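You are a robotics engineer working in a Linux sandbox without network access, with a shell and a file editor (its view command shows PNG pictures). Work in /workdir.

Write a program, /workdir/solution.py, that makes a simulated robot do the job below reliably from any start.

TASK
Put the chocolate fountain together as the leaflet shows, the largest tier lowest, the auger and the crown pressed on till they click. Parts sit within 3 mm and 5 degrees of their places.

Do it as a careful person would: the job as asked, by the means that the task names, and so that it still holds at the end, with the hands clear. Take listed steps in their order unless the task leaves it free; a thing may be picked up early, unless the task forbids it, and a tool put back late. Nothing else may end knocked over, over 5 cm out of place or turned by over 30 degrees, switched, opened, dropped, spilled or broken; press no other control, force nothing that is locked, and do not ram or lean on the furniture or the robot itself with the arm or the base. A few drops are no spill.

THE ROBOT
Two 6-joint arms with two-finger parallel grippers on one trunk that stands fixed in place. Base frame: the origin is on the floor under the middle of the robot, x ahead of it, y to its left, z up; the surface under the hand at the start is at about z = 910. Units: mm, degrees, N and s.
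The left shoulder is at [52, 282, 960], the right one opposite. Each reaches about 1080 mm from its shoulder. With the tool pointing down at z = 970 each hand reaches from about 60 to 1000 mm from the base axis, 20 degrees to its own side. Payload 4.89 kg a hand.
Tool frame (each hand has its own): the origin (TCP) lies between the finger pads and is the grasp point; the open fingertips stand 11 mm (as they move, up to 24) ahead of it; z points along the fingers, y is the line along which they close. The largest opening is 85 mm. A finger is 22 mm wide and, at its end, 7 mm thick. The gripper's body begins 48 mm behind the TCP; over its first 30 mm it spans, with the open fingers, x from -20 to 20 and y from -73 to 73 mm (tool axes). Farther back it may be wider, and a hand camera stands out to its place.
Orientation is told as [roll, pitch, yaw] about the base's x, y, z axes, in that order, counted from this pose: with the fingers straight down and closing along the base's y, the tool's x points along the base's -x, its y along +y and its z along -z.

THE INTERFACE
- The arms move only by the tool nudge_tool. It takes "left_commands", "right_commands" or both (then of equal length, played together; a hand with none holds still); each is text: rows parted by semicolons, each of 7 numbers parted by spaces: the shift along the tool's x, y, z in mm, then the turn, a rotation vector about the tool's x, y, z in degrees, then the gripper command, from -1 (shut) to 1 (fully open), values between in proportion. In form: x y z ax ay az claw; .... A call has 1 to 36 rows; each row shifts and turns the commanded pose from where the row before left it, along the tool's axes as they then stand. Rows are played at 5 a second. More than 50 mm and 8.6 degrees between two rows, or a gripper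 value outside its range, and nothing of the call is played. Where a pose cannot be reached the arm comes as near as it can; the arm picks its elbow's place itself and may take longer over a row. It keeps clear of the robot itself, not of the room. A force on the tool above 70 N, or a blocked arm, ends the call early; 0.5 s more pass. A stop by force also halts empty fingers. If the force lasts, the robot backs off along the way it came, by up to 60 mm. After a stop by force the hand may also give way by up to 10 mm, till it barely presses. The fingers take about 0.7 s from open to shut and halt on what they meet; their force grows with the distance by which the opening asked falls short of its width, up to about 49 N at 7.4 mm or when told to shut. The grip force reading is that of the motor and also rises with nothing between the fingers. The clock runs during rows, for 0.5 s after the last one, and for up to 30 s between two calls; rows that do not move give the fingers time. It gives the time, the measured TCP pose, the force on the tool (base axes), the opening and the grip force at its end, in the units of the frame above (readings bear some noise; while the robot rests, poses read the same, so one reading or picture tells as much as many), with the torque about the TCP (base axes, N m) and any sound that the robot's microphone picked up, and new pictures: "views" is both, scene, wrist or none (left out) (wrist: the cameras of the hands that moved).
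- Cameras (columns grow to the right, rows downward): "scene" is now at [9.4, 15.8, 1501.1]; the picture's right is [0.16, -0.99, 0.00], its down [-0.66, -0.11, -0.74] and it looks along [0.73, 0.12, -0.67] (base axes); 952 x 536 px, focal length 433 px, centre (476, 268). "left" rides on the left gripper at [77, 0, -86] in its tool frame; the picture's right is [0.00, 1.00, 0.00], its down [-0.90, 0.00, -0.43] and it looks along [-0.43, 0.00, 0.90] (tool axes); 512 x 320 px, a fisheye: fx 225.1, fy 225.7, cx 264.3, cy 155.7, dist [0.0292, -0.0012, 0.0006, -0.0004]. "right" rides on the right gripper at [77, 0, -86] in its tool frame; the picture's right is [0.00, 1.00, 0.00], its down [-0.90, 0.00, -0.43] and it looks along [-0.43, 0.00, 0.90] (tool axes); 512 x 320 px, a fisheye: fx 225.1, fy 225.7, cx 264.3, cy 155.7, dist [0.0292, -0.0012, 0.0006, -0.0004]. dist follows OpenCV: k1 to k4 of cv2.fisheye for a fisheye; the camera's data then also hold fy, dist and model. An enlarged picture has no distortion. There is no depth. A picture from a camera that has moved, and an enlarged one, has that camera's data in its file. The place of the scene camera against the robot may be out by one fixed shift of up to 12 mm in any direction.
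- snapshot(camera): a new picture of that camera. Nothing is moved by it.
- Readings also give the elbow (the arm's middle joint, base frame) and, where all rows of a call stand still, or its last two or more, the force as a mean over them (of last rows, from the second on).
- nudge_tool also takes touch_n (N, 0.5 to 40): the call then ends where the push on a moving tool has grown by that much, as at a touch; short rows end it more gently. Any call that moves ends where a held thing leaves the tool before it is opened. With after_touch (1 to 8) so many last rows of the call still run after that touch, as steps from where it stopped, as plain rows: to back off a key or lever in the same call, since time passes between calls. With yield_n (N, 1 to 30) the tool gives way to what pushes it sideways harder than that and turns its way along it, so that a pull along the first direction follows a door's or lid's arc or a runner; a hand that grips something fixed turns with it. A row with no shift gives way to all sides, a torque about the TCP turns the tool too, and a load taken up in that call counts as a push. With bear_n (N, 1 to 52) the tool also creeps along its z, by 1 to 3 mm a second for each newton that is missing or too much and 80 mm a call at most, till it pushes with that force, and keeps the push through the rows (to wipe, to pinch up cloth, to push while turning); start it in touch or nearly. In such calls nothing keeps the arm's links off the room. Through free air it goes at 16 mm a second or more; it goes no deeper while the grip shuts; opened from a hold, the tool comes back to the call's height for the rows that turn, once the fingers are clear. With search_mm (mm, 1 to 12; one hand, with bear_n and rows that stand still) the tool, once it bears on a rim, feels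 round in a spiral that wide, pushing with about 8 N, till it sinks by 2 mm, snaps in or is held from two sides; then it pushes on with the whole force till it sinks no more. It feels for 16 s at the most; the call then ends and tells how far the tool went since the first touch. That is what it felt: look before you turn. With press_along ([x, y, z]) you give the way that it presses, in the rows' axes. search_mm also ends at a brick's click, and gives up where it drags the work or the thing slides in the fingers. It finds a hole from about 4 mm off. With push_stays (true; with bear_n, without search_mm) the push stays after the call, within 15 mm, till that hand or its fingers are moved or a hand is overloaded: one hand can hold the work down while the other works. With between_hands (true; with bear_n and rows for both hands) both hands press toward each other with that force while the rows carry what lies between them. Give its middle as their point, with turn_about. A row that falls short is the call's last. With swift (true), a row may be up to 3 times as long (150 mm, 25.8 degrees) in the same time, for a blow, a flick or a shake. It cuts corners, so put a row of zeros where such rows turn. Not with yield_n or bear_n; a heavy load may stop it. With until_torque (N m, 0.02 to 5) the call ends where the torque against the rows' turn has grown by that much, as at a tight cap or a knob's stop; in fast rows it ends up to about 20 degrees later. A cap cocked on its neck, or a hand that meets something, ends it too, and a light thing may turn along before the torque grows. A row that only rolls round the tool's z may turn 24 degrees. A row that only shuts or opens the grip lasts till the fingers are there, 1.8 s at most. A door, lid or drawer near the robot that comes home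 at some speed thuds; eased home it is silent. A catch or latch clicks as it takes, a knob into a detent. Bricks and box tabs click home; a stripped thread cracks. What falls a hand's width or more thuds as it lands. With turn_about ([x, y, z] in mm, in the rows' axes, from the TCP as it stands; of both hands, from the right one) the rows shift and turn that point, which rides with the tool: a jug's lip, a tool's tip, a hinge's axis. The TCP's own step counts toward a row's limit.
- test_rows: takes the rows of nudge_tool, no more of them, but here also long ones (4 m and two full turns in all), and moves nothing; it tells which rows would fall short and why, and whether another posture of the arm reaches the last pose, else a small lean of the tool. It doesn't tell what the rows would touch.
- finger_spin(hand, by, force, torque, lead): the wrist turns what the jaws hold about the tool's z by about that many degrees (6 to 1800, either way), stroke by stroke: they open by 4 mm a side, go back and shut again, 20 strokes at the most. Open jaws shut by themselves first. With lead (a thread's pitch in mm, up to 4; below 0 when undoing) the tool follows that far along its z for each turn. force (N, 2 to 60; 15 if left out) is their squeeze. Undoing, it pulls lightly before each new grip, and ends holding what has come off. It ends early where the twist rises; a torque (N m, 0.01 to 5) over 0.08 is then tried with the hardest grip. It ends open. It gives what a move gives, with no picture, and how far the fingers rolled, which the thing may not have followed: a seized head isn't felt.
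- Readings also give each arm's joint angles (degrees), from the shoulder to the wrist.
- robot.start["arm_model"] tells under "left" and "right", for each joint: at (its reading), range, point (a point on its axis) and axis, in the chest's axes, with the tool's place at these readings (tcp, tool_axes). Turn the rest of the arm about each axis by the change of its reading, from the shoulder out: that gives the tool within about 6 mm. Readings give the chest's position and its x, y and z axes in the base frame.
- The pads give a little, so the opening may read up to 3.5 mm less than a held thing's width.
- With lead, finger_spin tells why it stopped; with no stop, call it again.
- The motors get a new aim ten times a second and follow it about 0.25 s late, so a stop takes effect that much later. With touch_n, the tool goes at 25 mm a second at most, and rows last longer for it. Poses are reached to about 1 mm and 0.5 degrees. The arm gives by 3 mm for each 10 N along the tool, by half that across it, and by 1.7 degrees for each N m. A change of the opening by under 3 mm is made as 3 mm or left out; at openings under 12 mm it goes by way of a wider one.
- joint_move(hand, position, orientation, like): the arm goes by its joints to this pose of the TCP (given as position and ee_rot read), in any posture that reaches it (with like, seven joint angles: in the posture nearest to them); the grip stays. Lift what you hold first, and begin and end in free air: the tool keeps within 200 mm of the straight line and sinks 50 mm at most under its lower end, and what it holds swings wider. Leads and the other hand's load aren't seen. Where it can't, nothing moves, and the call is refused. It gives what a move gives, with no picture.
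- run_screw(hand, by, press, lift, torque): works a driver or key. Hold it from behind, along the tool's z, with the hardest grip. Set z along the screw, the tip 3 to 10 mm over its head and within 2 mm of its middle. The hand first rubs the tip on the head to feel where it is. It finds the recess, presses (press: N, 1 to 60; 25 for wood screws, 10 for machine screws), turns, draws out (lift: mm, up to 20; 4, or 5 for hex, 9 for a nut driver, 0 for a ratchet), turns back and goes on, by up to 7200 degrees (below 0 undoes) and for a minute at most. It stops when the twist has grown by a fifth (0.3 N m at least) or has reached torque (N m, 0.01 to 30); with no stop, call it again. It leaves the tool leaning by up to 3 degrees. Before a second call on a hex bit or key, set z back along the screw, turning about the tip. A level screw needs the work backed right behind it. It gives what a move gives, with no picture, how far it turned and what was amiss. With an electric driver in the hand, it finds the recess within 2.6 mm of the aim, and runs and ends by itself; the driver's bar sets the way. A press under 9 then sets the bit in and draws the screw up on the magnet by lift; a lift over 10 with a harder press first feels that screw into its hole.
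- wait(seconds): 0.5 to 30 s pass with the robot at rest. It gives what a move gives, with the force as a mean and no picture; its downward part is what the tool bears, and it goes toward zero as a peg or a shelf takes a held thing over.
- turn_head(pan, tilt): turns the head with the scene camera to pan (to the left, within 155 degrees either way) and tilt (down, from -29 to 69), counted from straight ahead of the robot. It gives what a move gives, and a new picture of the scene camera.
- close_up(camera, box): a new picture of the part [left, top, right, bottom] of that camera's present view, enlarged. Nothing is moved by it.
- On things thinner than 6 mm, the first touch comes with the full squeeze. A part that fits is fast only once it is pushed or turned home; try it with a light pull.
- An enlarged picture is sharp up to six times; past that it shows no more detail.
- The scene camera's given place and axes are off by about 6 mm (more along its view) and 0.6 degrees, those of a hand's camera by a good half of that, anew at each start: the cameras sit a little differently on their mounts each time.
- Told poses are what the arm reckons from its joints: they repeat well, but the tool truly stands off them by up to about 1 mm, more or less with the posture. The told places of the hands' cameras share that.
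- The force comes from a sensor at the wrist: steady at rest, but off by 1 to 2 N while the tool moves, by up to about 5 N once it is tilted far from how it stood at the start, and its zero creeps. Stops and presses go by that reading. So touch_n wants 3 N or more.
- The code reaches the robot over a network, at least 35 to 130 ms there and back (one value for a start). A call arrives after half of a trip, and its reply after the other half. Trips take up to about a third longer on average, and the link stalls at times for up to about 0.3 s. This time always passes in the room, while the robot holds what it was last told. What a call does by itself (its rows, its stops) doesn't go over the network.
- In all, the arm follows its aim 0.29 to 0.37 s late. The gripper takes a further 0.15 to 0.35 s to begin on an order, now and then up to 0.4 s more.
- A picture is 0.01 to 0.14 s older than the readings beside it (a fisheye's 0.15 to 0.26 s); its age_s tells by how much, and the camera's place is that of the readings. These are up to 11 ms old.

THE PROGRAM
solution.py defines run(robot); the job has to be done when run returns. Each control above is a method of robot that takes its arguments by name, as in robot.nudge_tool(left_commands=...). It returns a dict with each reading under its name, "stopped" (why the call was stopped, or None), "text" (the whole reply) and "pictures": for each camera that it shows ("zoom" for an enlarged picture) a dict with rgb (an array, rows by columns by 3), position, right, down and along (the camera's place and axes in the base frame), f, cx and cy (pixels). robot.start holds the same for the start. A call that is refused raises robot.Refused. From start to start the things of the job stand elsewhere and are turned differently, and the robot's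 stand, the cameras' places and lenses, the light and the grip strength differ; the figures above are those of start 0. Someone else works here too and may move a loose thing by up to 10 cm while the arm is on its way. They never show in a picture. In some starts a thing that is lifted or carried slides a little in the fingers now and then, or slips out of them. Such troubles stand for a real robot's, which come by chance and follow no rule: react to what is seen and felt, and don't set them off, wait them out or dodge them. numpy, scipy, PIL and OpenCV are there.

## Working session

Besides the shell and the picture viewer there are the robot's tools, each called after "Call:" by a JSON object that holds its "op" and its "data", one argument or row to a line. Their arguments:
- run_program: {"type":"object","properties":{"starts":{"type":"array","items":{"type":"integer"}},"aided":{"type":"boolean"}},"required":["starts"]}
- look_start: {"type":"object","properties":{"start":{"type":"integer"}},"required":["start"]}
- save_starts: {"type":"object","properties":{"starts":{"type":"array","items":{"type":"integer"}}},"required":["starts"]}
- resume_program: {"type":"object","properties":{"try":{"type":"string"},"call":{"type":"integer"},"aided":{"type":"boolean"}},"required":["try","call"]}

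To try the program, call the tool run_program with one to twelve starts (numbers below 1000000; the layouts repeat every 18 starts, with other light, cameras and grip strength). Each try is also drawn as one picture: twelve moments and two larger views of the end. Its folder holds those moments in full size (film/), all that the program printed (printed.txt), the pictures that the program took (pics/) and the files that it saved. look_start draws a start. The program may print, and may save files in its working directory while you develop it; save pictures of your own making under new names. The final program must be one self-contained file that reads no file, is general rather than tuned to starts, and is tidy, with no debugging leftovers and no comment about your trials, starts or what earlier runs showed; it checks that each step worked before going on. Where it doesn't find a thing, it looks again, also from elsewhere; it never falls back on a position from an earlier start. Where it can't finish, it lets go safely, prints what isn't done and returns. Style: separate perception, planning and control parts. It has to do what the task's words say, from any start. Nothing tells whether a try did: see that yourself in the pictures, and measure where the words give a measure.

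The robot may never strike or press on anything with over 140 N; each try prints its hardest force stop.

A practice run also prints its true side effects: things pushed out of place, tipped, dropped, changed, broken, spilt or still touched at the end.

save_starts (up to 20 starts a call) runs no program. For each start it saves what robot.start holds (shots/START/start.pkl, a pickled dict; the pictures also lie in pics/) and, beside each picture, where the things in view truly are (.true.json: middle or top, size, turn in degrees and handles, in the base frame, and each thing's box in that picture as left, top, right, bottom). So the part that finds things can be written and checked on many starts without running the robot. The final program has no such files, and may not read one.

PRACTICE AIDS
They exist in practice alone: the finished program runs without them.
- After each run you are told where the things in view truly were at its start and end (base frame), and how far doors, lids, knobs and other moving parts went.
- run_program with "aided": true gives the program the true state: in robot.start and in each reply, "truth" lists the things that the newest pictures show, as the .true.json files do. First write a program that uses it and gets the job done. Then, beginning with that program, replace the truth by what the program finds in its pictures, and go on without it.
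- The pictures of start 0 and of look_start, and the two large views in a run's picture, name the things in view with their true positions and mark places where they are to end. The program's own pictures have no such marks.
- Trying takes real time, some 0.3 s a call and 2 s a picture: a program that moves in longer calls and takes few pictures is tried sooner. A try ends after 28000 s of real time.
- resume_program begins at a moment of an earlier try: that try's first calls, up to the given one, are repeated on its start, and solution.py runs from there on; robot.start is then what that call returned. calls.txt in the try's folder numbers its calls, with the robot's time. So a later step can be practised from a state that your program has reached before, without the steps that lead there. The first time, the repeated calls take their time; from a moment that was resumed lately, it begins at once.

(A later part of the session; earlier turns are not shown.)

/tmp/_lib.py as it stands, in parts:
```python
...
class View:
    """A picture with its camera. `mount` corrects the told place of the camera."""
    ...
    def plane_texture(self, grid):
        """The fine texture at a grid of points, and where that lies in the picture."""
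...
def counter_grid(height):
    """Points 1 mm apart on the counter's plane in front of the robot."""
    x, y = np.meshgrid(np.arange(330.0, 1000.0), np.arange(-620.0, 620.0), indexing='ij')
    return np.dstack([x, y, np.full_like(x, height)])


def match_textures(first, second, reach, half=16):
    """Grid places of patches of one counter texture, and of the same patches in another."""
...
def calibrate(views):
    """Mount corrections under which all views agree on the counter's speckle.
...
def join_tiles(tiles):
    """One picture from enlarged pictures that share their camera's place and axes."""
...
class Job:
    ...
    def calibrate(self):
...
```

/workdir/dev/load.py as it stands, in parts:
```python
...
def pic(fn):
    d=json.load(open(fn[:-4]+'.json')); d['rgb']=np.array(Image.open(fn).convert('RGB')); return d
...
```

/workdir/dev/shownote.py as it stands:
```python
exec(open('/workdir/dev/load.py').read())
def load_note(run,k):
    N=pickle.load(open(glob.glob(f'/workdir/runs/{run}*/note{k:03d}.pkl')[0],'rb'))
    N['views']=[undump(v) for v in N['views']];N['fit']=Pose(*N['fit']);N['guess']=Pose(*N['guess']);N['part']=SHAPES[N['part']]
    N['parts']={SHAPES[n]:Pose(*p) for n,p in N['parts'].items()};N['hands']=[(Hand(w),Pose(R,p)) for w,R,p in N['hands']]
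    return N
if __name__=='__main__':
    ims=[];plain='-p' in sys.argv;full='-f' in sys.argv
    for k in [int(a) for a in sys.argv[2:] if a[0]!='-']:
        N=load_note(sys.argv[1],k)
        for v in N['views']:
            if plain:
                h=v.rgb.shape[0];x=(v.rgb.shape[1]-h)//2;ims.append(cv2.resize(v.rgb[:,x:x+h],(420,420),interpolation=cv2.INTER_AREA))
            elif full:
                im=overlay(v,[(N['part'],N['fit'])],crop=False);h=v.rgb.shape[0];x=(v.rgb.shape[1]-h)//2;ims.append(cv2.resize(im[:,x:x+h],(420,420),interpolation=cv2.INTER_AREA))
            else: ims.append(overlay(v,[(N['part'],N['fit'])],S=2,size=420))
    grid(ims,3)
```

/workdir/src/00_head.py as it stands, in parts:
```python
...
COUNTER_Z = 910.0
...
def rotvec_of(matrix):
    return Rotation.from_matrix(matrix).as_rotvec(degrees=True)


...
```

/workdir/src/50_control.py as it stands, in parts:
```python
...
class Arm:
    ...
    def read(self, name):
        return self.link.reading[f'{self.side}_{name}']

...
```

```bash
cd /workdir && cat src/35_find.py; ls runs; ls runs/017_start115 | head -30; ls runs/017_start115/pics | head -40
```

```text
# =============================================================================
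# Perception: searching a picture for a part
# =============================================================================

SUPPORTS = (BOARD_Z, COUNTER_Z, COUNTER_Z + 18)


class EdgeMap:
    """How much more than its surroundings each place of a view looks like an edge, by direction,
    and in three more layers how speckled, how white and how colourful it is."""

    directions = 12

    def __init__(self, view):
        self.view = view
        sight = view.pose.R @ [*(view.size / 2 - view.centre) / view.f, 1.0]
        self.shrink = min(1.0, 1.15 / view.scale_at(view.pose.p + sight * (BOARD_Z - view.pose.p[2]) / sight[2]))
        picture = cv2.resize(shades(view), None, fx=self.shrink, fy=self.shrink, interpolation=cv2.INTER_AREA)
        x, y = np.meshgrid(np.arange(-6.0, 7), np.arange(-6.0, 7))
        layers, slopes = [], []
        for angle in np.arange(self.directions) * np.pi / self.directions:
            along, across = x * np.cos(angle) + y * np.sin(angle), y * np.cos(angle) - x * np.sin(angle)
            kernel = across * np.exp(-0.5 * (across / 0.8) ** 2 - 0.5 * (along / 2.2) ** 2)
            slope = np.sqrt(cv2.filter2D(picture, -1, kernel / np.abs(kernel).sum()) ** 2 @ np.ones(3, np.float32))
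            slopes.append(cv2.GaussianBlur(slope, (0, 0), 4.0))
            clear = np.clip((slope / (slopes[-1] + 0.06) - 1.1) / 1.4, 0, 1)
            clear = cv2.GaussianBlur(cv2.dilate(clear, np.ones((3, 3))), (0, 0), 1.0)
            layers.append(clear - cv2.blur(clear, (45, 45)))
        speckle = np.min(slopes, axis=0)
        smooth = cv2.blur(picture, (3, 3))
        light = smooth.min(-1)
        layers += [np.minimum(speckle / np.percentile(speckle, 80), 1), np.minimum(light / np.percentile(light, 90), 1),
                   np.clip(4 * (0.8 - light / smooth.max(-1)), 0, 1)]
        self.rows = len(picture) + 2
        self.stack = np.vstack([np.pad(layer, 1) for layer in layers]).astype(np.float32)

    def values_at(self, points, layers, shifts):
        view = self.view
        local = [((points - view.pose.p) @ axis).astype(np.float32) + (shifts @ axis).astype(np.float32)[:, None]
                 for axis in view.pose.R.T]
        gain = float(view.f[0] * self.shrink) / np.maximum(local[2], 1.0)
        u, v = (local[k] * gain + float((view.centre[k] + 0.5) * self.shrink + 0.5) for k in (0, 1))
        v = np.clip(v, 0, self.rows - 1) + np.float32(layers * self.rows)
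        return cv2.remap(self.stack, u, v, cv2.INTER_NEAREST)

    def score(self, points, tangents, shifts, spacing):
        """The mean evidence along an outline, for each shift of it. Edges of one direction alone count little."""
        pixels = self.view.project(points)
        ahead = self.view.project(points + 0.05 * tangents) - pixels
        angles = np.arctan2(ahead[:, 1], ahead[:, 0])
        weights = even_weights(pixels, spacing * self.view.scale_at(points.mean(0)))
        main = np.angle(np.exp(2j * angles) @ weights) / 2
        groups = np.column_stack([np.cos(angles - main) ** 2, np.sin(angles - main) ** 2]) * weights[:, None]
        layers = np.round(angles / np.pi * self.directions) % self.directions
        means = self.values_at(points, layers, shifts) @ (groups / groups.sum(0)).astype(np.float32)
        return (means.mean(1) + means.min(1)) / 2

    def speckle(self, points, shifts):
        return self.values_at(points, self.directions, shifts).mean(1)

    def unlikeness(self, shape, pose, shifts):
        """How little the tones along the part's axis are those of white plastic, or of plain steel."""
        body = pose(np.linspace(0.15, 0.85, 7)[:, None] * shape.height * UP)
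        white, colourful = (self.values_at(body, self.directions + k, shifts).mean(1) for k in (1, 2))
        if shape.white:
            return 0.4 * (1 - white) + 0.3 * colourful
        return 0.3 * colourful + 0.15 * min(shape.height / 150, 1) * self.speckle(body, shifts)


def shifts_within(reach, pitch):
    steps = [np.arange(-r, r + 0.1, pitch) for r in np.broadcast_to(reach, 2)]
    return np.array([[x, y, 0.0] for x in steps[0] for y in steps[1]])


def find_board(edges):
    """The pose of the middle of the board's top: four edges, plain inside and speckled outside."""
    corners = np.array([[1, 1, 0], [-1, 1, 0], [-1, -1, 0], [1, -1, 0]]) * [*BOARD_HALF, 0]
    sides = np.roll(corners, -1, 0) - corners
    points = np.vstack([corners + sides * share for share in np.linspace(0.04, 0.96, 24)])
    tangents = np.tile(unit(sides), (24, 1))
    outward = 14 * np.cross(tangents, UP)
    shifts, found = shifts_within((100, 240), 3.0), []
    for yaw, x in itertools.product(np.arange(-8, 8.1, 0.5), (480, 680)):
        pose = Pose(turn([0, 0, yaw]), np.array([x, 60.0, BOARD_Z]))
        scores = edges.score(pose(points), tangents @ pose.R.T, shifts, 8.0)
        scores += edges.speckle(pose(points + outward), shifts) - edges.speckle(pose(points - outward), shifts)
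        found.append((scores.max(), pose.moved(shifts[scores.argmax()])))
    return max(found, key=lambda pair: pair[0])[1]


def attitudes(shape, tilts):
    """Rotations that tip the part by these tilts toward all sides, closely enough for a search."""
    result = []
    for tilt in tilts:
        count = int(np.ceil(2 * np.pi * np.sin(np.radians(tilt)) * shape.bulk_radius / 7.0 + 1e-6))
        spins = range(0, 360, 90) if shape.spins else [0]
        result += [turn([0, 0, 360 * k / count]) @ turn([0, tilt, 0]) @ turn([0, 0, spin])
                   for k in range(count) for spin in spins]
    return result


def resting(shape, rotation, place, support):
    """The pose of the part with its middle over a place and its lowest point on a support."""
    axis = rotation[:, 2]
    return Pose(rotation, np.array([*place[:2], support + shape.depth_below_middle(axis)]) - axis * shape.height / 2)


def likely_poses(shape, edges, region, tilts, support):
    """(score, pose) of the part resting on a support within a region (low and high xy), best first."""
    low, high = np.asarray(region, float)
    counts = np.ceil((high - low) / 150).astype(int)
    reach = (high - low) / counts / 2
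    shifts, spacing = shifts_within(reach, 2.5), max(2.5, shape.bulk_radius / 11)
    found = []
    for rotation, tile in itertools.product(attitudes(shape, tilts), np.ndindex(*counts)):
        pose = resting(shape, rotation, low + (2 * np.array(tile) + 1) * reach, support)
        scores = edges.score(*shape.outline(pose, edges.view.pose.p, spacing), shifts, spacing)
        scores -= edges.unlikeness(shape, pose, shifts)
        for _ in range(2):
            found.append((float(scores.max()), pose.moved(shifts[scores.argmax()])))
            scores[np.abs(shifts - shifts[scores.argmax()]).max(1) < 15] = -1
    return sorted(found, key=lambda pair: -pair[0])


def explained(shape, pose, eye, known):
    """Whether a known part stands where this one would be, or hides it."""
    body = pose(np.linspace(0.1, 0.9, 5)[:, None] * shape.height * UP)
    hidden = np.zeros(len(body), bool)
    for part, place in known.items():
        middle = place.inverse()(shape.middle(pose))
        if part is not BOWL and np.hypot(*middle[:2]) < part.radius and -8 < middle[2] < part.height + 8:
            return True
        points = body if part in (BASE, BOWL) else body + 60 * unit(body - eye)
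        hidden |= part.hides(place.inverse()(points), place.inverse()(eye))
    return hidden.all()


def oddness(shape, pose, board):
    """A penalty for what loose parts seldom do: lie tipped, lie off the board, or float over it."""
    middle = board.inverse()(shape.middle(pose))
    beyond = np.abs(middle[:2]) - BOARD_HALF
    floats = beyond.max() < -shape.radius and abs(middle[2] - shape.depth_below_middle(pose.axis)) > 4
    return 0.04 * (pose.tilt > 3) + np.clip(beyond.max(), 0, 120) / 1500 + 0.15 * floats


class Search:
    """Looks for parts in some views, and lets further views help to judge what it finds.

    `known` are the poses of the parts that are already accounted for.
    """

    def __init__(self, searched, further=()):
        self.maps = [EdgeMap(view) for view in searched]
        self.views = [*searched, *further]

    def board(self):
        return find_board(self.maps[0])

    def candidates(self, shape, edges, region, tilts, support, known):
        chosen = []
        for _, pose in likely_poses(shape, edges, region, tilts, support)[:300]:
            same = [p for p in chosen if np.linalg.norm(shape.middle(p) - shape.middle(pose)) < 15]
            if len(same) < 3 and all(angle_between(p.axis, pose.axis) > 15 for p in same):
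                if not explained(shape, pose, edges.view.pose.p, known):
                    chosen.append(pose)
            if len(chosen) == (10 if any(tilts) else 3):
                break
        return chosen

    def fits(self, shape, region, tilts, supports, known):
        """Fits of a part within a region (low and high xy), on each support in turn."""
        doubt, covers = Doubt(2.5, 1.5, 7.0 if any(tilts) else 0.8), list(known.items())
        rough = [(fit_part(shape, pose, [edges.view], doubt, covers), edges) for edges in self.maps
                 for pose in self.candidates(shape, edges, region, tilts, supports[0], known)]
        found = []
        for first, edges in sorted(rough, key=lambda pair: -pair[0].match)[:3 + len(self.maps)]:
            middle, eye = shape.middle(first.pose), edges.view.pose.p
            lowest = middle[2] - shape.depth_below_middle(first.pose.axis)
            penalty = float(edges.unlikeness(shape, first.pose, np.zeros((1, 3)))[0])
            for support in supports:
                guess = first.pose.moved((middle - eye) / (middle - eye)[2] * (support - lowest))
                fit = fit_part(shape, guess, self.views, doubt, covers)
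                if not explained(shape, fit.pose, eye, known):
                    found.append(Fit(fit.pose, fit.match - penalty))
        return found

    def standing(self, shape, board, height):
        """The best fit of the base or the bowl, upright at a height over the counter."""
        region = board.p[:2] + [[-160, -620], [200, -240]]
        return best_of(self.fits(shape, region, (0,), (COUNTER_Z + height,), {}))

    def loose(self, shape, board, known):
        """The places where a loose part may lie, best first."""

        def judged(region, tilts):
            return [Fit(fit.pose, fit.match - oddness(shape, fit.pose, board))
                    for fit in self.fits(shape, region, tilts, SUPPORTS, known)]

        region = board.p[:2] + [[-140, -560], [300, 400]]
        found = judged(region, (0,))
        if best_of(found).match > 0.3:
            region = best_of(found).pose.p[:2] + [[-30, -30], [30, 30]]
        places = []
        for fit in sorted(found + judged(region, shape.rests), key=lambda fit: -fit.match):
            if fit.match > 0.08 and all(np.linalg.norm(shape.middle(fit.pose) - shape.middle(p)) > 25 for p in places):
                places.append(fit.pose)
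        return places
002_start1
003_start15
004_start2
005_start2
006_start14
007_start9
008_start9
009_start4
010_start18
010_start19
010_start20
010_start21
010_start23
010_start24
010_start25
010_start26
010_start29
010_start31
010_start33
010_start35
011_start4
012_start4
013_start4
014_start4
015_start4
016_start100
017_start109
017_start115
017_start119
calls.txt
film
film.png
note001.pkl
note002.pkl
note003.pkl
note004.pkl
note005.pkl
note006.pkl
note007.pkl
note008.pkl
note009.pkl
note010.pkl
note011.pkl
note012.pkl
note013.pkl
note014.pkl
note015.pkl
note016.pkl
note017.pkl
note018.pkl
note019.pkl
note020.pkl
note021.pkl
note022.pkl
note023.pkl
note024.pkl
note025.pkl
note026.pkl
note027.pkl
000_left.json
000_left.png
000_right.json
000_right.png
000_scene.json
000_scene.png
001_scene.json
001_scene.png
006_zoom.json
006_zoom.png
009_zoom.json
009_zoom.png
011_zoom.json
011_zoom.png
014_zoom.json
014_zoom.png
016_zoom.json
016_zoom.png
020_zoom.json
020_zoom.png
023_zoom.json
023_zoom.png
025_zoom.json
025_zoom.png
028_zoom.json
028_zoom.png
030_zoom.json
030_zoom.png
033_zoom.json
033_zoom.png
034_zoom.json
034_zoom.png
035_zoom.json
035_zoom.png
036_zoom.json
036_zoom.png
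037_zoom.json
037_zoom.png
038_zoom.json
038_zoom.png
```

```bash
cd /workdir && cut -c1-200 runs/017_start115/printed.txt | head -230
```

```text
[33] survey [569.  45. 919.] base [ 615. -358.  960.] t0 bowl [ 517. -152.  942.] t1 auger [ 640.  108. 1006.] t0 tower [800.  62. 931.] t90 large tier [530.  24. 934.] t0 medium tier [520. 165. 934.]
[33] == bowl
[36] #1 confirm bowl [ 516.89 -151.62  919.63] d [-0.23 -0.05  0.06] tilt 0.30 m 0.38 [0.18 0.57]
[36] own [ 517.83 -150.54  919.  ] 0.25
[41] gripped right 24.10 47.60 [0.2 0.5 0.1] [-0.71  0.34  0.11]
[47] #2 mate base [ 614.88 -357.6   909.99] d [-0.35  0.16 -0.01] tilt 0.32 m 0.37 [0.63 0.11 0.  ]
[47] #3 held bowl [ 615.98 -357.68 1035.91] d [-0.75 -0.25  0.71] tilt 0.50 m 0.32 [0.6  0.04 0.27]
[48] corrected [ -1.1    0.08 -15.91] 0.50 left [ 0.55  0.13 -0.1 ] 0.21
[49] lower 78 True [-0.05  0.27 77.5 ] [ 0.2 -0.3 -1.9]
[50] lower 66 False [ 0.15  0.37 70.5 ] [0.4 0.1 0.5]
[55] #4 see bowl [ 615.24 -357.13  981.47] d [0.36 0.47 1.47] tilt 0.31 m 0.35 [0.58 0.04 0.34]
[55] on fountain [0.36 0.47 1.47]
[55] == auger
[60] #5 confirm auger [639.12 107.5  919.29] d [ 0.04 -0.33  0.04] tilt 0.46 m 0.33 [0.12 0.44]
[60] own [639.91 105.73 919.01] 0.54
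[65] gripped right 22.40 47.90 [0.  0.1 0.2] [-0.16 -0.04  0.3 ]
[71] #6 mate bowl [ 614.93 -356.98  980.01] d [0.04 0.63 0.01] tilt 0.00 m 0.44 [0.57 0.46 0.26]
[71] #7 held auger [ 613.42 -358.17 1036.85] d [-0.52 -0.26  0.05] tilt 0.48 m 0.41 [0.33 0.41 0.43]
[72] corrected [  1.51   1.19 -16.85] 0.48 left [-0.27 -0.03  0.25] 0.17
[73] lower 78 False [-0.09 -0.11 89.65] [ 0.2 -0.5  0.9]
[74] HEARD snap
[74] pressed [ 615.3 -357.5 1124.7] [ 0.8 -0.8 36.6] snap None
[75] eased [ 615.5 -357.7 1124.7] [2.1 0.2 4.2]
[80] #8 see auger [ 615.18 -358.31  998.86] d [ 0.25 -1.34  0.86] tilt 0.52 m 0.32 [0.27 0.25 0.44]
[80] on fountain [ 0.25 -1.34  0.86]
[80] == tower
[85] #9 confirm tower [707.14  66.95 933.  ] d [-2.78 -0.18  2.18] tilt 89.78 m 0.35 [0.15 0.57]
[88] #10 confirm tower [709.29  67.11 931.42] d [ 2.15  0.16 -1.58] tilt 89.62 m 0.33 [0.09 0.52]
[93] gripped right 42.00 47.90 [-0.1 -0.5  0.3] [-0.4   0.47  0.33]
[98] put down [ 609.3  -164.87  940.46] [-0.1 -0.3  0.6]
[104] #11 confirm tower [ 608.1  -165.39  942.48] d [-1.2  -0.52  2.02] tilt 90.34 m 0.37 [0.25 0.46]
[109] gripped right 29.20 47.50 [-1.9  1.7  0.7] [0.92 0.34 0.52]
[116] #12 mate auger [ 615.01 -357.95  998.04] d [ 0.08 -0.98  0.04] tilt 0.00 m 0.36 [0.46 0.12 0.4 ]
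[116] #13 held tower [ 614.62 -358.56 1195.22] d [ 1.02 -0.5  -0.48] tilt 1.36 m 0.38 [0.6  0.21 0.28]
[117] corrected [  0.39   0.6  -13.22] 1.36 left [-0.9   0.39 -0.01] 0.22
[120] #14 mate auger [ 614.95 -357.86  998.03] d [-0.05  0.09  0.03] tilt 0.00 m 0.36 [0.43 0.13 0.43]
[120] #15 held tower [ 615.87 -358.18 1181.94] d [-0.04  0.16 -0.07] tilt 0.42 m 0.41 [0.62 0.25 0.26]
[121] corrected [-0.92  0.32  0.06] 0.42 left [0.66 0.34 0.47] 0.23
[122] lower 240 True [ -0.56   0.66 241.43] [-1.   0.9 -0.8]
[124] lower 92 True [ 0.14  0.81 90.73] [-0.6 -1.6  0.3]
[125] lower 70 False [ 0.33  0.65 76.14] [-0.4 -1.2  0.8]
[130] #16 see tower [ 614.21 -357.46  985.83] d [-0.75  0.4   1.83] tilt 0.50 m 0.34 [0.54 0.21 0.21]
[130] on fountain [-0.75  0.4   1.83]
[130] == large tier
[135] #17 confirm large tier [528.4   21.45 921.77] d [-1.3  -2.62  2.59] tilt 0.08 m 0.39 [0.55 0.1 ]
[135] own [531.3   22.9  919.02] 0.20
[140] gripped right 46.80 47.30 [-1.6  1.9  1.4] [-0.46  0.1   0.04]
[146] #18 mate tower [ 614.91 -357.71  984.01] d [-0.04  0.15  0.01] tilt 0.00 m 0.33 [0.48 0.07 0.36]
[146] #19 held large tier [ 613.02 -358.98 1196.45] d [0.66 0.74 0.74] tilt 0.38 m 0.38 [0.63 0.04 0.36]
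[147] corrected [  1.89   1.27 -14.45] 0.38 left [-0.31 -0.33  0.35] 0.38
[148] lower 240 True [ -1.09   0.33 239.95] [-1.9  1.4 -0.4]
[149] lower 148 False [ -0.06   0.18 166.14] [-1.4  1.9 -1.2]
[152] #20 see large tier [ 612.97 -357.31 1078.02] d [-1.88  0.23  1.88] tilt 5.14 m 0.35 [0.71 0.05 0.31]
[154] lower 148 False [ -0.21  -0.28 167.95] [-1.9  1.6 -1.2]
[157] #21 see large tier [ 614.88 -358.08 1077.86] d [ 0.18 -0.08 -0.09] tilt 2.33 m 0.35 [0.74 0.06 0.27]
[159] lower 148 True [ -0.91   0.15 147.85] [-1.4  2.2 -0.5]
[160] lower 126 False [ -0.31  -0.18 132.45] [-1.5  1.6  1.6]
[166] #22 see large tier [ 615.11 -358.25 1041.61] d [ 0.2  -0.54  1.61] tilt 0.44 m 0.33 [0.63 0.05 0.39]
[166] on fountain [ 0.2  -0.54  1.61]
[166] == medium tier
[171] #23 confirm medium tier [519.72 161.05 921.53] d [-0.83 -3.99  2.29] tilt 0.10 m 0.42 [0.61 0.11]
[171] own [521.99 163.45 919.04] 0.27
[176] gripped right 42.80 47.50 [-0.9  1.3  0.6] [0.69 0.35 0.11]
[182] #24 mate tower [ 616.   -358.26  983.92] d [ 1.09 -0.55 -0.08] tilt 0.00 m 0.35 [0.48 0.11 0.35]
[182] #25 held medium tier [ 613.27 -356.57 1198.57] d [-3.11  0.13  1.41] tilt 0.38 m 0.35 [0.65 0.04 0.27]
[183] corrected [  2.73  -1.69 -16.57] 0.38 left [-0.02  0.7   0.36] 0.14
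[186] #26 mate tower [ 616.17 -358.39  983.99] d [ 0.17 -0.13 -0.01] tilt 0.00 m 0.34 [0.44 0.17 0.31]
[186] #27 held medium tier [ 614.86 -358.31 1182.16] d [-1.16  0.65  0.52] tilt 0.44 m 0.33 [0.65 0.05 0.19]
[187] corrected [ 1.31 -0.08 -0.16] 0.44 left [ 0.16 -0.18 -0.28] 0.09
[188] lower 240 True [  0.44   0.47 239.88] [-1.3  1.   0.5]
[189] lower 183 False [  0.34   0.38 239.58] [-1.2  1.6 -0.6]
[192] #28 see medium tier [ 614.78 -358.94 1150.93] d [-1.73 -0.92  1.35] tilt 6.46 m 0.26 [0.25 0.06 0.41]
[194] lower 240 True [  0.23   0.7  239.71] [-1.3  1.3  0.1]
[195] lower 183 False [ -0.37   0.5  202.11] [-2.4  1.1 -0.4]
[198] #29 see medium tier [ 613.61 -357.76 1112.99] d [-2.19  0.14  0.87] tilt 6.48 m 0.32 [0.38 0.06 0.43]
[200] lower 183 False [ -0.22   0.43 202.8 ] [-1.1  1.6  0.7]
[203] #30 see medium tier [ 617.44 -358.42 1112.23] d [ 1.49 -0.45 -0.57] tilt 0.67 m 0.32 [0.44 0.07 0.4 ]
[204] STOPPED stopped in row 12 (right hand): it sank and bears again, or is held from two sides; the commanded pose is now the measured one
[204] pressed [ 605.5 -358.2 1115.3] [-2.1  1.7  1.7] None stopped in row 12 (right hand): it sank and bears again, or is held from two sides; the commanded pose is now the measured one
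[205] eased [ 605.5 -358.2 1115.3] [-0.9  1.7  1.3]
[206] lower 161 False [ -2.38   0.06 168.74] [-1.9  1.7  2.4]
[209] #31 see medium tier [ 614.53 -358.2  1078.6 ] d [ 0.74  0.14 -0.13] tilt 0.44 m 0.36 [0.63 0.06 0.4 ]
[210] pressed [ 606.4 -360.  1115.2] [-4.3  8.4  9. ] None None
[211] eased [ 605.5 -359.7 1115.1] [-1.4  7.3  4.8]
medium tier, attempt 1: the medium tier does not go on
[222] fountain [-1.13 -0.43  1.58] 0.31
[226] #32 see medium tier [ 614.65 -359.17 1078.52] d [-1.52 -0.77  3.52] tilt 0.32 m 0.36 [0.6  0.04 0.32]
[226] on fountain [-1.52 -0.77  3.52]
[231] #33 confirm medium tier [ 614.78 -359.47 1078.19] d [ 0.14 -0.31 -0.33] tilt 0.30 m 0.44 [0.34 0.49]
[236] gripped right 42.40 47.20 [-1.6  1.7  0.5] [0.26 0.18 0.2 ]
[242] #34 mate tower [ 615.57 -359.28  983.97] d [-0.6  -0.89 -0.03] tilt 0.00 m 0.36 [0.46 0.15 0.35]
[242] #35 held medium tier [ 615.3  -357.59 1196.05] d [-0.72  0.49 -0.82] tilt 0.24 m 0.35 [0.64 0.05 0.26]
[243] corrected [  0.27  -1.69 -14.05] 0.24 left [ 0.07 -0.29  0.15] 0.24
[244] lower 240 True [ -0.37   0.19 240.15] [-1.6  1.1  0.5]
[245] lower 183 False [ -0.27   0.08 200.95] [-1.3  1.7  0.3]
[248] #36 see medium tier [ 614.84 -360.38 1112.38] d [-0.46 -1.18  1.44] tilt 3.10 m 0.36 [0.56 0.08 0.38]
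[250] lower 183 True [ -0.31  -0.41 183.17] [-5.1  1.8  1.4]
[251] lower 161 False [ -0.06  -0.05 168.54] [-2.3  1.8  1. ]
[254] #37 see medium tier [ 615.45 -358.65 1078.48] d [-0.07  0.68 -0.07] tilt 0.38 m 0.39 [0.66 0.06 0.43]
[255] pressed [ 607.4 -356.9 1119.1] [-7.1 -1.4  8.2] None None
[256] eased [ 606.3 -356.9 1118.7] [-1.6 -0.7  2.1]
[257] lower 161 False [ -0.38   1.22 167.91] [-1.3  1.2  1.1]
[260] #38 see medium tier [ 615.12 -357.09 1078.59] d [-0.07  0.96  0.68] tilt 0.32 m 0.37 [0.64 0.05 0.4 ]
[261] pressed [ 604.8 -356.3 1117.6] [-0.1 -3.9  7. ] None None
[262] eased [ 604.8 -356.7 1117.6] [-0.4 -2.4  5.2]
[263] lower 161 False [ -1.58   1.74 166.61] [-1.4 -0.8  2. ]
[268] #39 see medium tier [ 615.07 -357.36 1077.75] d [-0.5   1.92  2.75] tilt 0.46 m 0.31 [0.54 0.04 0.32]
[268] on fountain [-0.5   1.92  2.75]
medium tier, attempt 2: the medium tier is not home
[278] fountain [-0.21  0.98  1.54] 0.31
[282] #40 see medium tier [ 614.15 -356.85 1078.43] d [-1.42  2.43  3.43] tilt 0.35 m 0.38 [0.6  0.04 0.35]
[282] on fountain [-1.42  2.43  3.43]
[287] #41 confirm medium tier [ 612.83 -355.38 1078.53] d [-1.31  1.47  0.11] tilt 0.06 m 0.35 [0.64 0.  ]
[292] gripped right 42.00 48.00 [-0.8  1.1  1. ] [-0.18  0.18  0.62]
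[298] #42 mate tower [ 615.57 -357.73  983.92] d [ 0.    1.56 -0.08] tilt 0.00 m 0.35 [0.46 0.12 0.35]
[298] #43 held medium tier [ 615.75 -358.83 1196.27] d [ 0.74  0.8  -0.75] tilt 0.11 m 0.35 [0.65 0.06 0.22]
[299] corrected [ -0.18   1.1  -14.27] 0.11 left [-0.48  0.3  -0.27] 0.11
[300] lower 240 True [ -0.02  -0.5  240.47] [-1.2  1.6  0.1]
[301] lower 183 False [ -0.92  -0.6  201.57] [-1.   1.4  1.9]
[304] #44 see medium tier [ 615.83 -359.01 1112.21] d [ 1.18 -0.68  0.65] tilt 0.63 m 0.29 [0.56 0.04 0.25]
[305] STOPPED stopped in row 12 (right hand): it sank and bears again, or is held from two sides; the commanded pose is now the measured one
[305] pressed [ 604.3 -356.8 1120.5] [-1.4  1.9  0.8] None stopped in row 12 (right hand): it sank and bears again, or is held from two sides; the commanded pose is now the measured one
[306] eased [ 604.3 -356.7 1120.5] [-0.9  2.1  0.9]
[307] lower 161 False [ -1.67   1.33 167.5 ] [-1.8  2.3  1.4]
[313] #45 see medium tier [ 614.94 -357.23 1078.32] d [-0.64  0.49  3.32] tilt 0.37 m 0.30 [0.57 0.04 0.25]
[313] on fountain [-0.64  0.49  3.32]
medium tier, attempt 3: the medium tier is not home
[323] fountain [-0.29 -0.56  1.56] 0.32
[327] #46 see medium tier [ 615.   -357.28 1078.34] d [-0.58  0.44  3.34] tilt 0.35 m 0.37 [0.6  0.03 0.35]
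[327] on fountain [-0.58  0.44  3.34]
[332] #47 confirm medium tier [ 613.35 -356.23 1078.77] d [-1.65  1.06  0.43] tilt 0.11 m 0.44 [0.62 0.13]
[337] gripped right 42.80 48.10 [-1.6  1.   0.8] [ 0.2   0.54 -0.  ]
[343] #48 mate tower [ 615.67 -357.73  984.  ] d [ 0.09 -0.01 -0.  ] tilt 0.00 m 0.39 [0.47 0.26 0.35]
[343] #49 held medium tier [ 616.34 -356.45 1196.27] d [ 1.11  0.79 -1.61] tilt 0.36 m 0.35 [0.65 0.04 0.25]
[344] corrected [ -0.67  -1.28 -14.27] 0.36 left [-0.89 -0.07  0.61] 0.15
[345] lower 240 True [ -0.61  -0.33 239.59] [-1.3  1.6  0.3]
[346] lower 183 False [ -0.08  -0.49 200.94] [-1.5  1.9  1.2]
[349] #50 see medium tier [ 616.23 -358.58 1112.18] d [ 0.65 -0.36  1.23] tilt 0.73 m 0.32 [0.58 0.05 0.29]
[350] STOPPED stopped in row 12 (right hand): it sank and bears again, or is held from two sides; the commanded pose is now the measured one
[350] pressed [ 604.6 -356.2 1120.3] [-1.3  1.1  1.2] None stopped in row 12 (right hand): it sank and bears again, or is held from two sides; the commanded pose is now the measured one
[351] eased [ 604.6 -356.3 1120.2] [-1.3  1.1  1.2]
[352] lower 161 False [ -1.4    0.56 167.12] [-1.7  1.5  1.6]
[358] #51 see medium tier [ 615.01 -357.33 1078.17] d [-0.66  0.4   3.17] tilt 0.43 m 0.31 [0.56 0.04 0.28]
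[358] on fountain [-0.66  0.4   3.17]
medium tier, attempt 4: the medium tier is not home
[368] fountain [-0.31 -0.55  1.6 ] 0.32
[372] #52 see medium tier [ 614.6  -357.03 1078.52] d [-1.07  0.7   3.52] tilt 0.30 m 0.39 [0.63 0.03 0.36]
[372] on fountain [-1.07  0.7   3.52]
[377] #53 confirm medium tier [ 613.35 -355.98 1078.75] d [-1.25  1.05  0.23] tilt 0.09 m 0.45 [0.64 0.13]
[382] gripped right 42.80 46.50 [-1.5  1.3  1. ] [-0.21 -0.29  0.21]
[388] #54 mate tower [ 615.8  -357.79  984.01] d [ 0.13 -0.06  0.01] tilt 0.00 m 0.35 [0.45 0.16 0.36]
[388] #55 held medium tier [ 616.04 -357.38 1196.18] d [ 0.61  0.06 -1.29] tilt 0.51 m 0.35 [0.65 0.05 0.24]
[389] corrected [ -0.24  -0.41 -14.18] 0.51 left [-0.56  0.12  0.49] 0.14
[390] lower 240 True [ -0.16  -0.12 240.13] [-1.7  1.3  0.7]
[391] lower 183 False [ -0.74   0.08 201.11] [-1.8  1.2  2. ]
[394] #56 see medium tier [ 616.29 -358.53 1112.1 ] d [ 1.22 -0.82  0.99] tilt 0.89 m 0.30 [0.57 0.07 0.23]
[395] STOPPED stopped in row 12 (right hand): it sank and bears again, or is held from two sides; the commanded pose is now the measured one
[395] pressed [ 607.2 -358.7 1148.5] [-1.9  1.9  0.3] None stopped in row 12 (right hand): it sank and bears again, or is held from two sides; the commanded pose is now the measured one
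[396] eased [ 607.1 -358.8 1148.5] [-1.4  1.9  0.6]
[397] lower 183 False [ -0.05   0.33 194.9 ] [-1.2  1.6  0.5]
[400] #57 see medium tier [ 616.58 -356.74 1107.66] d [0.82 0.72 2.76] tilt 1.56 m 0.11 [0.13 0.05 0.13]
medium tier, attempt 5: the medium tier does not go on
[411] fountain [-0.39 -0.6   1.58] 0.32
[415] #58 see medium tier [ 613.42 -358.52 1105.98] d [-2.38 -0.73 30.98] tilt 9.18 m 0.38 [0.64 0.04 0.  ]
[415] on fountain [-2.38 -0.73 30.98]
[420] #59 confirm medium tier [ 613.02 -358.1  1106.25] d [-0.4   0.42  0.28] tilt 9.44 m 0.53 [0.48 0.55]
[424] #60 confirm medium tier [ 610.83 -357.21 1107.37] d [-2.2   0.89  1.12] tilt 9.27 m 0.45 [0.28 0.57]
[429] gripped right 42.40 47.90 [-1.8  0.9  0.8] [-0.23  0.46  0.24]
[435] #61 mate tower [ 616.3  -357.97  983.94] d [ 0.5  -0.18 -0.06] tilt 0.00 m 0.35 [0.45 0.14 0.36]
[435] #62 held medium tier [ 616.97 -357.29 1194.93] d [ 1.67  0.55 -2.03] tilt 0.26 m 0.34 [0.64 0.04 0.25]
[436] corrected [ -0.68  -0.68 -12.93] 0.26 left [ 0.04  0.68 -0.23] 0.37
[437] lower 240 True [  0.36  -0.88 239.53] [-1.4  1.3  0.6]
[438] lower 183 False [  0.46   0.97 200.63] [-1.7  1.4 -0.1]
[441] #63 see medium tier [ 615.19 -357.34 1112.23] d [-1.56 -0.34  1.6 ] tilt 3.10 m 0.33 [0.49 0.07 0.38]
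[443] lower 183 False [ -0.52   0.13 202.25] [-2.3  0.9 -0.1]
[446] #64 see medium tier [ 616.56 -358.5  1111.9 ] d [ 0.78 -0.65 -0.34] tilt 1.42 m 0.30 [0.54 0.07 0.29]
[447] STOPPED stopped in row 12 (right hand): it sank and bears again, or is held from two sides; the commanded pose is now the measured one
[447] pressed [ 602.  -358.2 1120.4] [-1.7  1.6  1.7] None stopped in row 12 (right hand): it sank and bears again, or is held from two sides; the commanded pose is now the measured one
[448] eased [ 602.  -358.2 1120.4] [-1.6  1.4  1.2]
[449] lower 161 False [ -1.83  -0.81 168.92] [-1.7  1.4  1.3]
[452] #65 see medium tier [ 614.24 -358.64 1078.69] d [-0.23  0.15 -0.23] tilt 0.33 m 0.37 [0.64 0.03 0.42]
[453] pressed [ 603.  -359.8 1119.7] [-4.2  6.4  6.9] None None
[454] eased [ 602.8 -359.8 1119.7] [-2.1  4.   3.1]
[455] lower 161 False [ -1.28  -2.28 168.37] [-1.7  3.5  2.1]
[458] #66 see medium tier [ 615.21 -360.43 1078.53] d [ 0.2  -0.18  0.17] tilt 0.42 m 0.35 [0.62 0.06 0.36]
[459] pressed [ 604.2 -359.2 1119.5] [-8.6  5.4  9.4] None None
[460] eased [ 603.1 -360.2 1119.2] [-3.7  4.6  2.6]
medium tier, attempt 6: the medium tier does not go on
[471] fountain [-1.36 -2.53  1.6 ] 0.31
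[475] #67 see medium tier [ 615.23 -360.64 1078.31] d [-1.07 -2.66  3.31] tilt 0.39 m 0.36 [0.6  0.03 0.3 ]
[475] on fountain [-1.07 -2.66  3.31]
[480] #68 confirm medium tier [ 615.23 -360.86 1078.1 ] d [ 0.   -0.22 -0.21] tilt 0.30 m 0.45 [0.32 0.53]
[485] gripped right 42.40 47.40 [-1.2  1.5  0.8] [0.   0.05 1.09]
[491] #69 mate tower [ 615.66 -360.81  983.99] d [-0.64 -2.84 -0.01] tilt 0.00 m 0.34 [0.42 0.15 0.35]
[491] #70 held medium tier [ 615.41 -357.72 1196.45] d [-0.88  0.69 -0.53] tilt 0.26 m 0.34 [0.62 0.05 0.25]
[492] corrected [  0.24  -3.09 -14.45] 0.26 left [ 0.04 -0.55  0.15] 0.30
[495] #71 mate tower [ 615.68 -360.95  983.98] d [ 0.02 -0.13 -0.02] tilt 0.00 m 0.34 [0.43 0.16 0.33]
[495] #72 held medium tier [ 614.09 -359.81 1182.07] d [-1.53  0.45  0.22] tilt 0.28 m 0.31 [0.62 0.05 0.16]
[496] corrected [ 1.59 -1.13 -0.07] 0.28 left [ 0.7  -0.24  0.02] 0.33
[497] lower 240 True [  0.1    0.04 239.68] [-1.2  0.8  0.9]
[498] lower 183 False [  0.53  -0.56 238.17] [-1.2  0.7 -0.3]
[501] #73 see medium tier [ 616.16 -359.14 1143.63] d [-0.05  2.37 -4.54] tilt 7.87 m 0.28 [0.04 0.7  0.05]
[503] lower 183 False [  0.1    0.17 197.3 ] [-1.1  2.3  1.8]
[506] #74 see medium tier [ 614.76 -360.46 1106.52] d [-1.02  0.31 -0.78] tilt 0.59 m 0.32 [0.05 0.69 0.06]
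[507] pressed [ 605.2 -363.2 1153.5] [-6.   5.3  7.3] None None
[508] eased [ 604.1 -363.5 1153.3] [-1.3  5.3  3.2]
[509] lower 183 False [  0.64   0.27 196.66] [-2.5  4.8  1.2]
[512] #75 see medium tier [ 615.24 -359.99 1106.68] d [-1.08  0.68  0.03] tilt 1.18 m 0.31 [0.06 0.71 0.02]
[513] pressed [ 602.5 -363.7 1153. ] [2.5 5.5 9.3] None None
[514] eased [ 603.  -363.5 1153.2] [0.4 4.6 5.3]
[515] lower 183 False [ -0.27  -0.13 196.77] [-0.1  4.8  2. ]
[518] #76 see medium tier [ 614.25 -359.48 1107.05] d [-1.16  1.59  0.28] tilt 1.14 m 0.31 [0.06 0.71 0.02]
[519] pressed [ 604.6 -363.9 1153.1] [-5.7  5.8  8. ] None None
[520] eased [ 603.7 -363.5 1152.8] [-0.9  5.5  3.7]
medium tier, attempt 7: the medium tier does not go on
[531] fountain [-1.47  0.14  1.72] 0.32
[535] #77 see medium tier [ 616.92 -361.66 1165.07] d [ 1.25 -0.72 90.07] tilt 3.15 m 0.17 [0.08 0.26 0.  ]
[536] places [array([701., -97., 960.]), array([ 724., -101.,  942.]), array([754., 387., 943.]), array([865., 387., 949.])]
[540] #78 confirm medium tier [696.57 -98.6  946.85] d [-0.1  -0.4   0.67] tilt 157.45 m 0.09 [0.04 0.14]
[544] #79 confirm medium tier [ 717.71 -105.15  928.73] d [-0.97 -1.33  0.16] tilt 155.99 m 0.09 [0.04 0.14]
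[549] #80 confirm medium tier [753.48 386.35 928.55] d [-0.06 -0.24  0.05] tilt 0.13 m 0.10 [0.07 0.14]
[579] places [array([871., 114., 948.])]
[583] #81 confirm medium tier [865.24 120.33 933.16] d [-2.23  4.85  0.08] tilt 16.91 m 0.05 [0.03 0.07]
medium tier, attempt 8: the medium tier is not found
Not done: the medium tier could not be put on. Not in place: medium tier, small tier, guide, crown.
```

```bash
cd /workdir && head -45 runs/017_start115/calls.txt | cut -c1-160; cat runs/017_start115/pics/006_zoom.json; python3 dev/shownote.py 017_start115 31 24 22 -f
```

```text
1 1.2 s turn_head
2 4.0 s nudge_tool
3 6.7 s nudge_tool
4 9.8 s nudge_tool
5 10.0 s close_up
6 13.5 s nudge_tool
7 13.6 s close_up
8 17.2 s nudge_tool
9 17.3 s close_up
10 20.8 s nudge_tool
11 20.9 s close_up
12 25.1 s nudge_tool
13 25.2 s close_up
14 28.0 s nudge_tool
15 31.1 s nudge_tool
16 31.2 s close_up
17 34.8 s nudge_tool
18 34.9 s close_up
19 38.5 s nudge_tool
20 38.6 s close_up
21 42.2 s nudge_tool
22 42.3 s close_up
23 45.2 s nudge_tool
24 45.4 s close_up
25 48.1 s nudge_tool
26 48.2 s close_up
27 48.3 s close_up
28 48.5 s close_up
29 48.6 s close_up
30 48.8 s close_up
31 48.9 s close_up
32 49.0 s close_up
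33 49.2 s close_up
34 83.1 s nudge_tool
35 83.3 s close_up
36 83.4 s close_up
37 85.6 s nudge_tool
38 87.3 s nudge_tool
39 89.8 s nudge_tool
40 91.8 s nudge_tool
41 93.3 s nudge_tool
42 95.3 s nudge_tool
43 99.3 s nudge_tool
44 104.5 s nudge_tool
45 104.6 s close_up
{"position": [391.3, 230.4, 1231.1], "right": [0.0031, 1.0, 0.003], "down": [0.6382, -0.0042, 0.7699], "along": [0.7699, -0.0005, -0.6382], "f": 443.1, "cx": 258.2, "cy": 382.4, "age_s": 0.18}
```

View /workdir/pics/a.png

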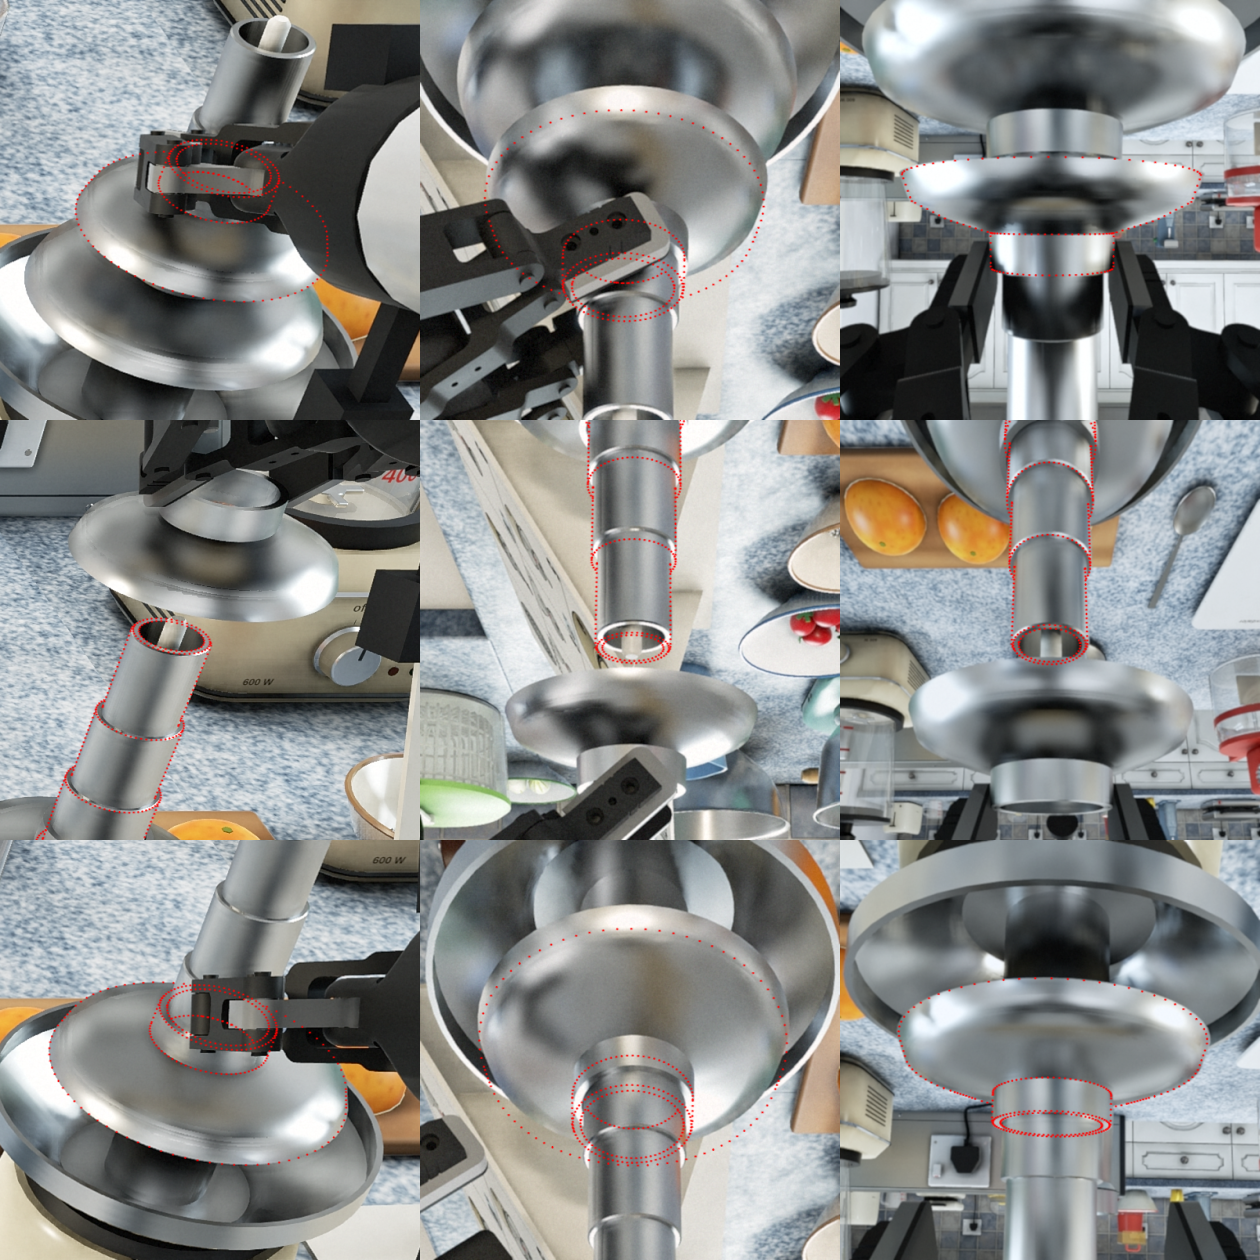

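```bash
cd /workdir && cat > dev/recal.py <<'EOF'
exec(open('/workdir/dev/load.py').read())
def cal_views(run):
    fs=sorted(glob.glob(glob.glob(f'/workdir/runs/{run}*')[0]+'/pics/*_zoom.png'))[:17]
    P=[pic(f) for f in fs]
    return [View('left' if k<5 else 'right',P[k]) for k in range(10)]+[View('scene',join_tiles(P[10:17]))]
if __name__=='__main__':
  for run in sys.argv[1:]:
    V=cal_views(run)
    m,ag=calibrate(V)
    print(run,ag)
    for n,p in m.items(): print(n,p.p,rotvec_of(p.R))
EOF
ls runs/017_start115/pics | sed -n 8,50p | tr '\n' ' '; python3 dev/recal.py 017_start115 017_start109 017_start119 016_start100
```

```text
001_scene.png 006_zoom.json 006_zoom.png 009_zoom.json 009_zoom.png 011_zoom.json 011_zoom.png 014_zoom.json 014_zoom.png 016_zoom.json 016_zoom.png 020_zoom.json 020_zoom.png 023_zoom.json 023_zoom.png 025_zoom.json 025_zoom.png 028_zoom.json 028_zoom.png 030_zoom.json 030_zoom.png 033_zoom.json 033_zoom.png 034_zoom.json 034_zoom.png 035_zoom.json 035_zoom.png 036_zoom.json 036_zoom.png 037_zoom.json 037_zoom.png 038_zoom.json 038_zoom.png 039_zoom.json 039_zoom.png 040_zoom.json 040_zoom.png 043_zoom.json 043_zoom.png 044_zoom.json 044_zoom.png 056_zoom.json 056_zoom.png 017_start115 {'left': 857, 'right': 1102, 'scene': 754}
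left [ 4.33 -1.17 -9.31] [ 0.64 -0.4  -0.22]
right [  2.03   3.38 -10.44] [0.35 0.14 0.01]
scene [  1.7    3.2  -10.63] [-0.15  0.08  0.07]
017_start109 {'left': 1492, 'right': 1049, 'scene': 877}
left [-2.11 -1.49 -3.85] [-0.35 -0.1  -0.18]
right [0.86 0.16 2.41] [ 0.23  0.2  -0.66]
scene [-8.78 -2.55 -3.  ] [-0.48 -0.19 -0.47]
017_start119 {'left': 1399, 'right': 947, 'scene': 877}
left [ 2.45 -0.01  3.83] [-0.09 -0.08 -0.08]
right [ 1.7  -0.57  2.  ] [ 0.19  0.08 -0.39]
scene [ 3.76  2.59 -1.05] [ 0.6  -0.08  0.21]
016_start100 {'left': 812, 'right': 696, 'scene': 0}
left [ 0.78 -1.69  0.37] [-0.43 -0.54  0.3 ]
right [1.03 3.5  0.77] [0.01 0.19 0.13]
scene [0. 0. 0.] [0. 0. 0.]
```

```bash
cd /workdir && cat > dev/recal2.py <<'EOF'
exec(open('/workdir/dev/recal.py').read().split("if __name__")[0])
def pairs_of(V,reach=4):
    grid=counter_grid(COUNTER_Z); T=[v.plane_texture(grid) for v in V]; out=[]
    for a,b in itertools.combinations(range(len(V)),2):
        m=match_textures(T[a],T[b],reach)
        if len(m)>=6:
            pts=grid[0,0]+np.dstack([m,np.zeros((len(m),2))])
            out.append((a,b,pts))
    return out
if __name__=='__main__':
  for run in sys.argv[1:]:
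    V=cal_views(run); m,ag=calibrate(V)
    for a,b,pts in pairs_of(V):
        d=(pts[:,1]-pts[:,0])[:,:2]
        print(a,b,len(d),'med',np.median(d,0),'mad',np.median(np.abs(d-np.median(d,0)),0),'centre',pts[:,0,:2].mean(0).round())
    grid([cv2.resize(v.rgb,(420,int(420*v.rgb.shape[0]/v.rgb.shape[1]))) for v in V],4)
EOF
python3 dev/recal2.py 017_start115; grep -h "pressed" runs/01[67]_start*/printed.txt | grep snap | cut -c1-100
```

```text
0 1 75 med [-0.14 -0.09] mad [0.15 0.1 ] centre [710. 282.]
0 2 94 med [-0.21  0.03] mad [0.15 0.17] centre [712. 296.]
0 3 77 med [-0.19  0.02] mad [0.15 0.16] centre [727. 260.]
0 4 99 med [-2.21  0.08] mad [0.54 0.35] centre [722. 280.]
0 10 128 med [ 0.03 -0.03] mad [0.12 0.14] centre [768. 298.]
1 2 91 med [-0.13  0.18] mad [0.06 0.15] centre [694. 270.]
1 3 74 med [-0.06  0.2 ] mad [0.12 0.28] centre [708. 261.]
1 4 85 med [-2.01  0.37] mad [0.3  0.25] centre [724. 266.]
1 10 60 med [0.05 0.2 ] mad [0.19 0.13] centre [722. 292.]
2 3 98 med [0.1  0.08] mad [0.19 0.16] centre [675. 253.]
2 4 96 med [-1.75  0.17] mad [0.42 0.54] centre [716. 271.]
2 10 83 med [0.12 0.06] mad [0.2 0.1] centre [694. 313.]
3 4 74 med [-1.88  0.21] mad [0.55 0.65] centre [711. 268.]
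3 10 68 med [ 0.13 -0.05] mad [0.15 0.13] centre [723. 295.]
4 10 73 med [2.14 0.25] mad [0.56 0.34] centre [719. 316.]
5 6 66 med [-0.48  0.2 ] mad [0.14 0.14] centre [ 691. -240.]
5 7 66 med [-0.54  0.28] mad [0.13 0.12] centre [ 671. -242.]
5 8 60 med [-0.43  0.35] mad [0.08 0.16] centre [ 661. -246.]
5 9 129 med [-0.81  0.07] mad [0.18 0.19] centre [ 778. -239.]
5 10 164 med [-0.29  0.12] mad [0.17 0.13] centre [ 779. -278.]
6 7 97 med [-0.04  0.08] mad [0.07 0.1 ] centre [ 690. -240.]
6 8 75 med [-0.    0.06] mad [0.1  0.11] centre [ 676. -245.]
6 9 64 med [-0.2  -0.14] mad [0.16 0.1 ] centre [ 693. -228.]
6 10 62 med [ 0.15 -0.1 ] mad [0.04 0.15] centre [ 700. -243.]
7 8 86 med [0.08 0.09] mad [0.06 0.13] centre [ 677. -248.]
7 9 61 med [-0.08 -0.22] mad [0.09 0.13] centre [ 697. -221.]
7 10 68 med [ 0.22 -0.07] mad [0.03 0.09] centre [ 661. -256.]
8 9 60 med [-0.14 -0.17] mad [0.09 0.06] centre [ 682. -230.]
8 10 58 med [ 0.14 -0.11] mad [0.05 0.06] centre [ 660. -249.]
9 10 112 med [0.43 0.12] mad [0.22 0.11] centre [ 791. -242.]
[76] pressed [ 580.3 -371.2 1137.2] [ 1.3 -0.8 47.7] snap None
[292] pressed [ 580.  -371.4 1187.5] [-0.9  0.  18.6] snap None
[74] pressed [ 507.5 -373.3 1138.3] [-4.9 -3.4 46.9] snap None
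[74] pressed [ 615.3 -357.5 1124.7] [ 0.8 -0.8 36.6] snap None
[74] pressed [ 573.7 -377.3 1135.5] [ 1.4 -1.2 43.4] snap None
[291] pressed [ 578.1 -376.9 1186.2] [ 2.2  0.  25.9] snap None
```

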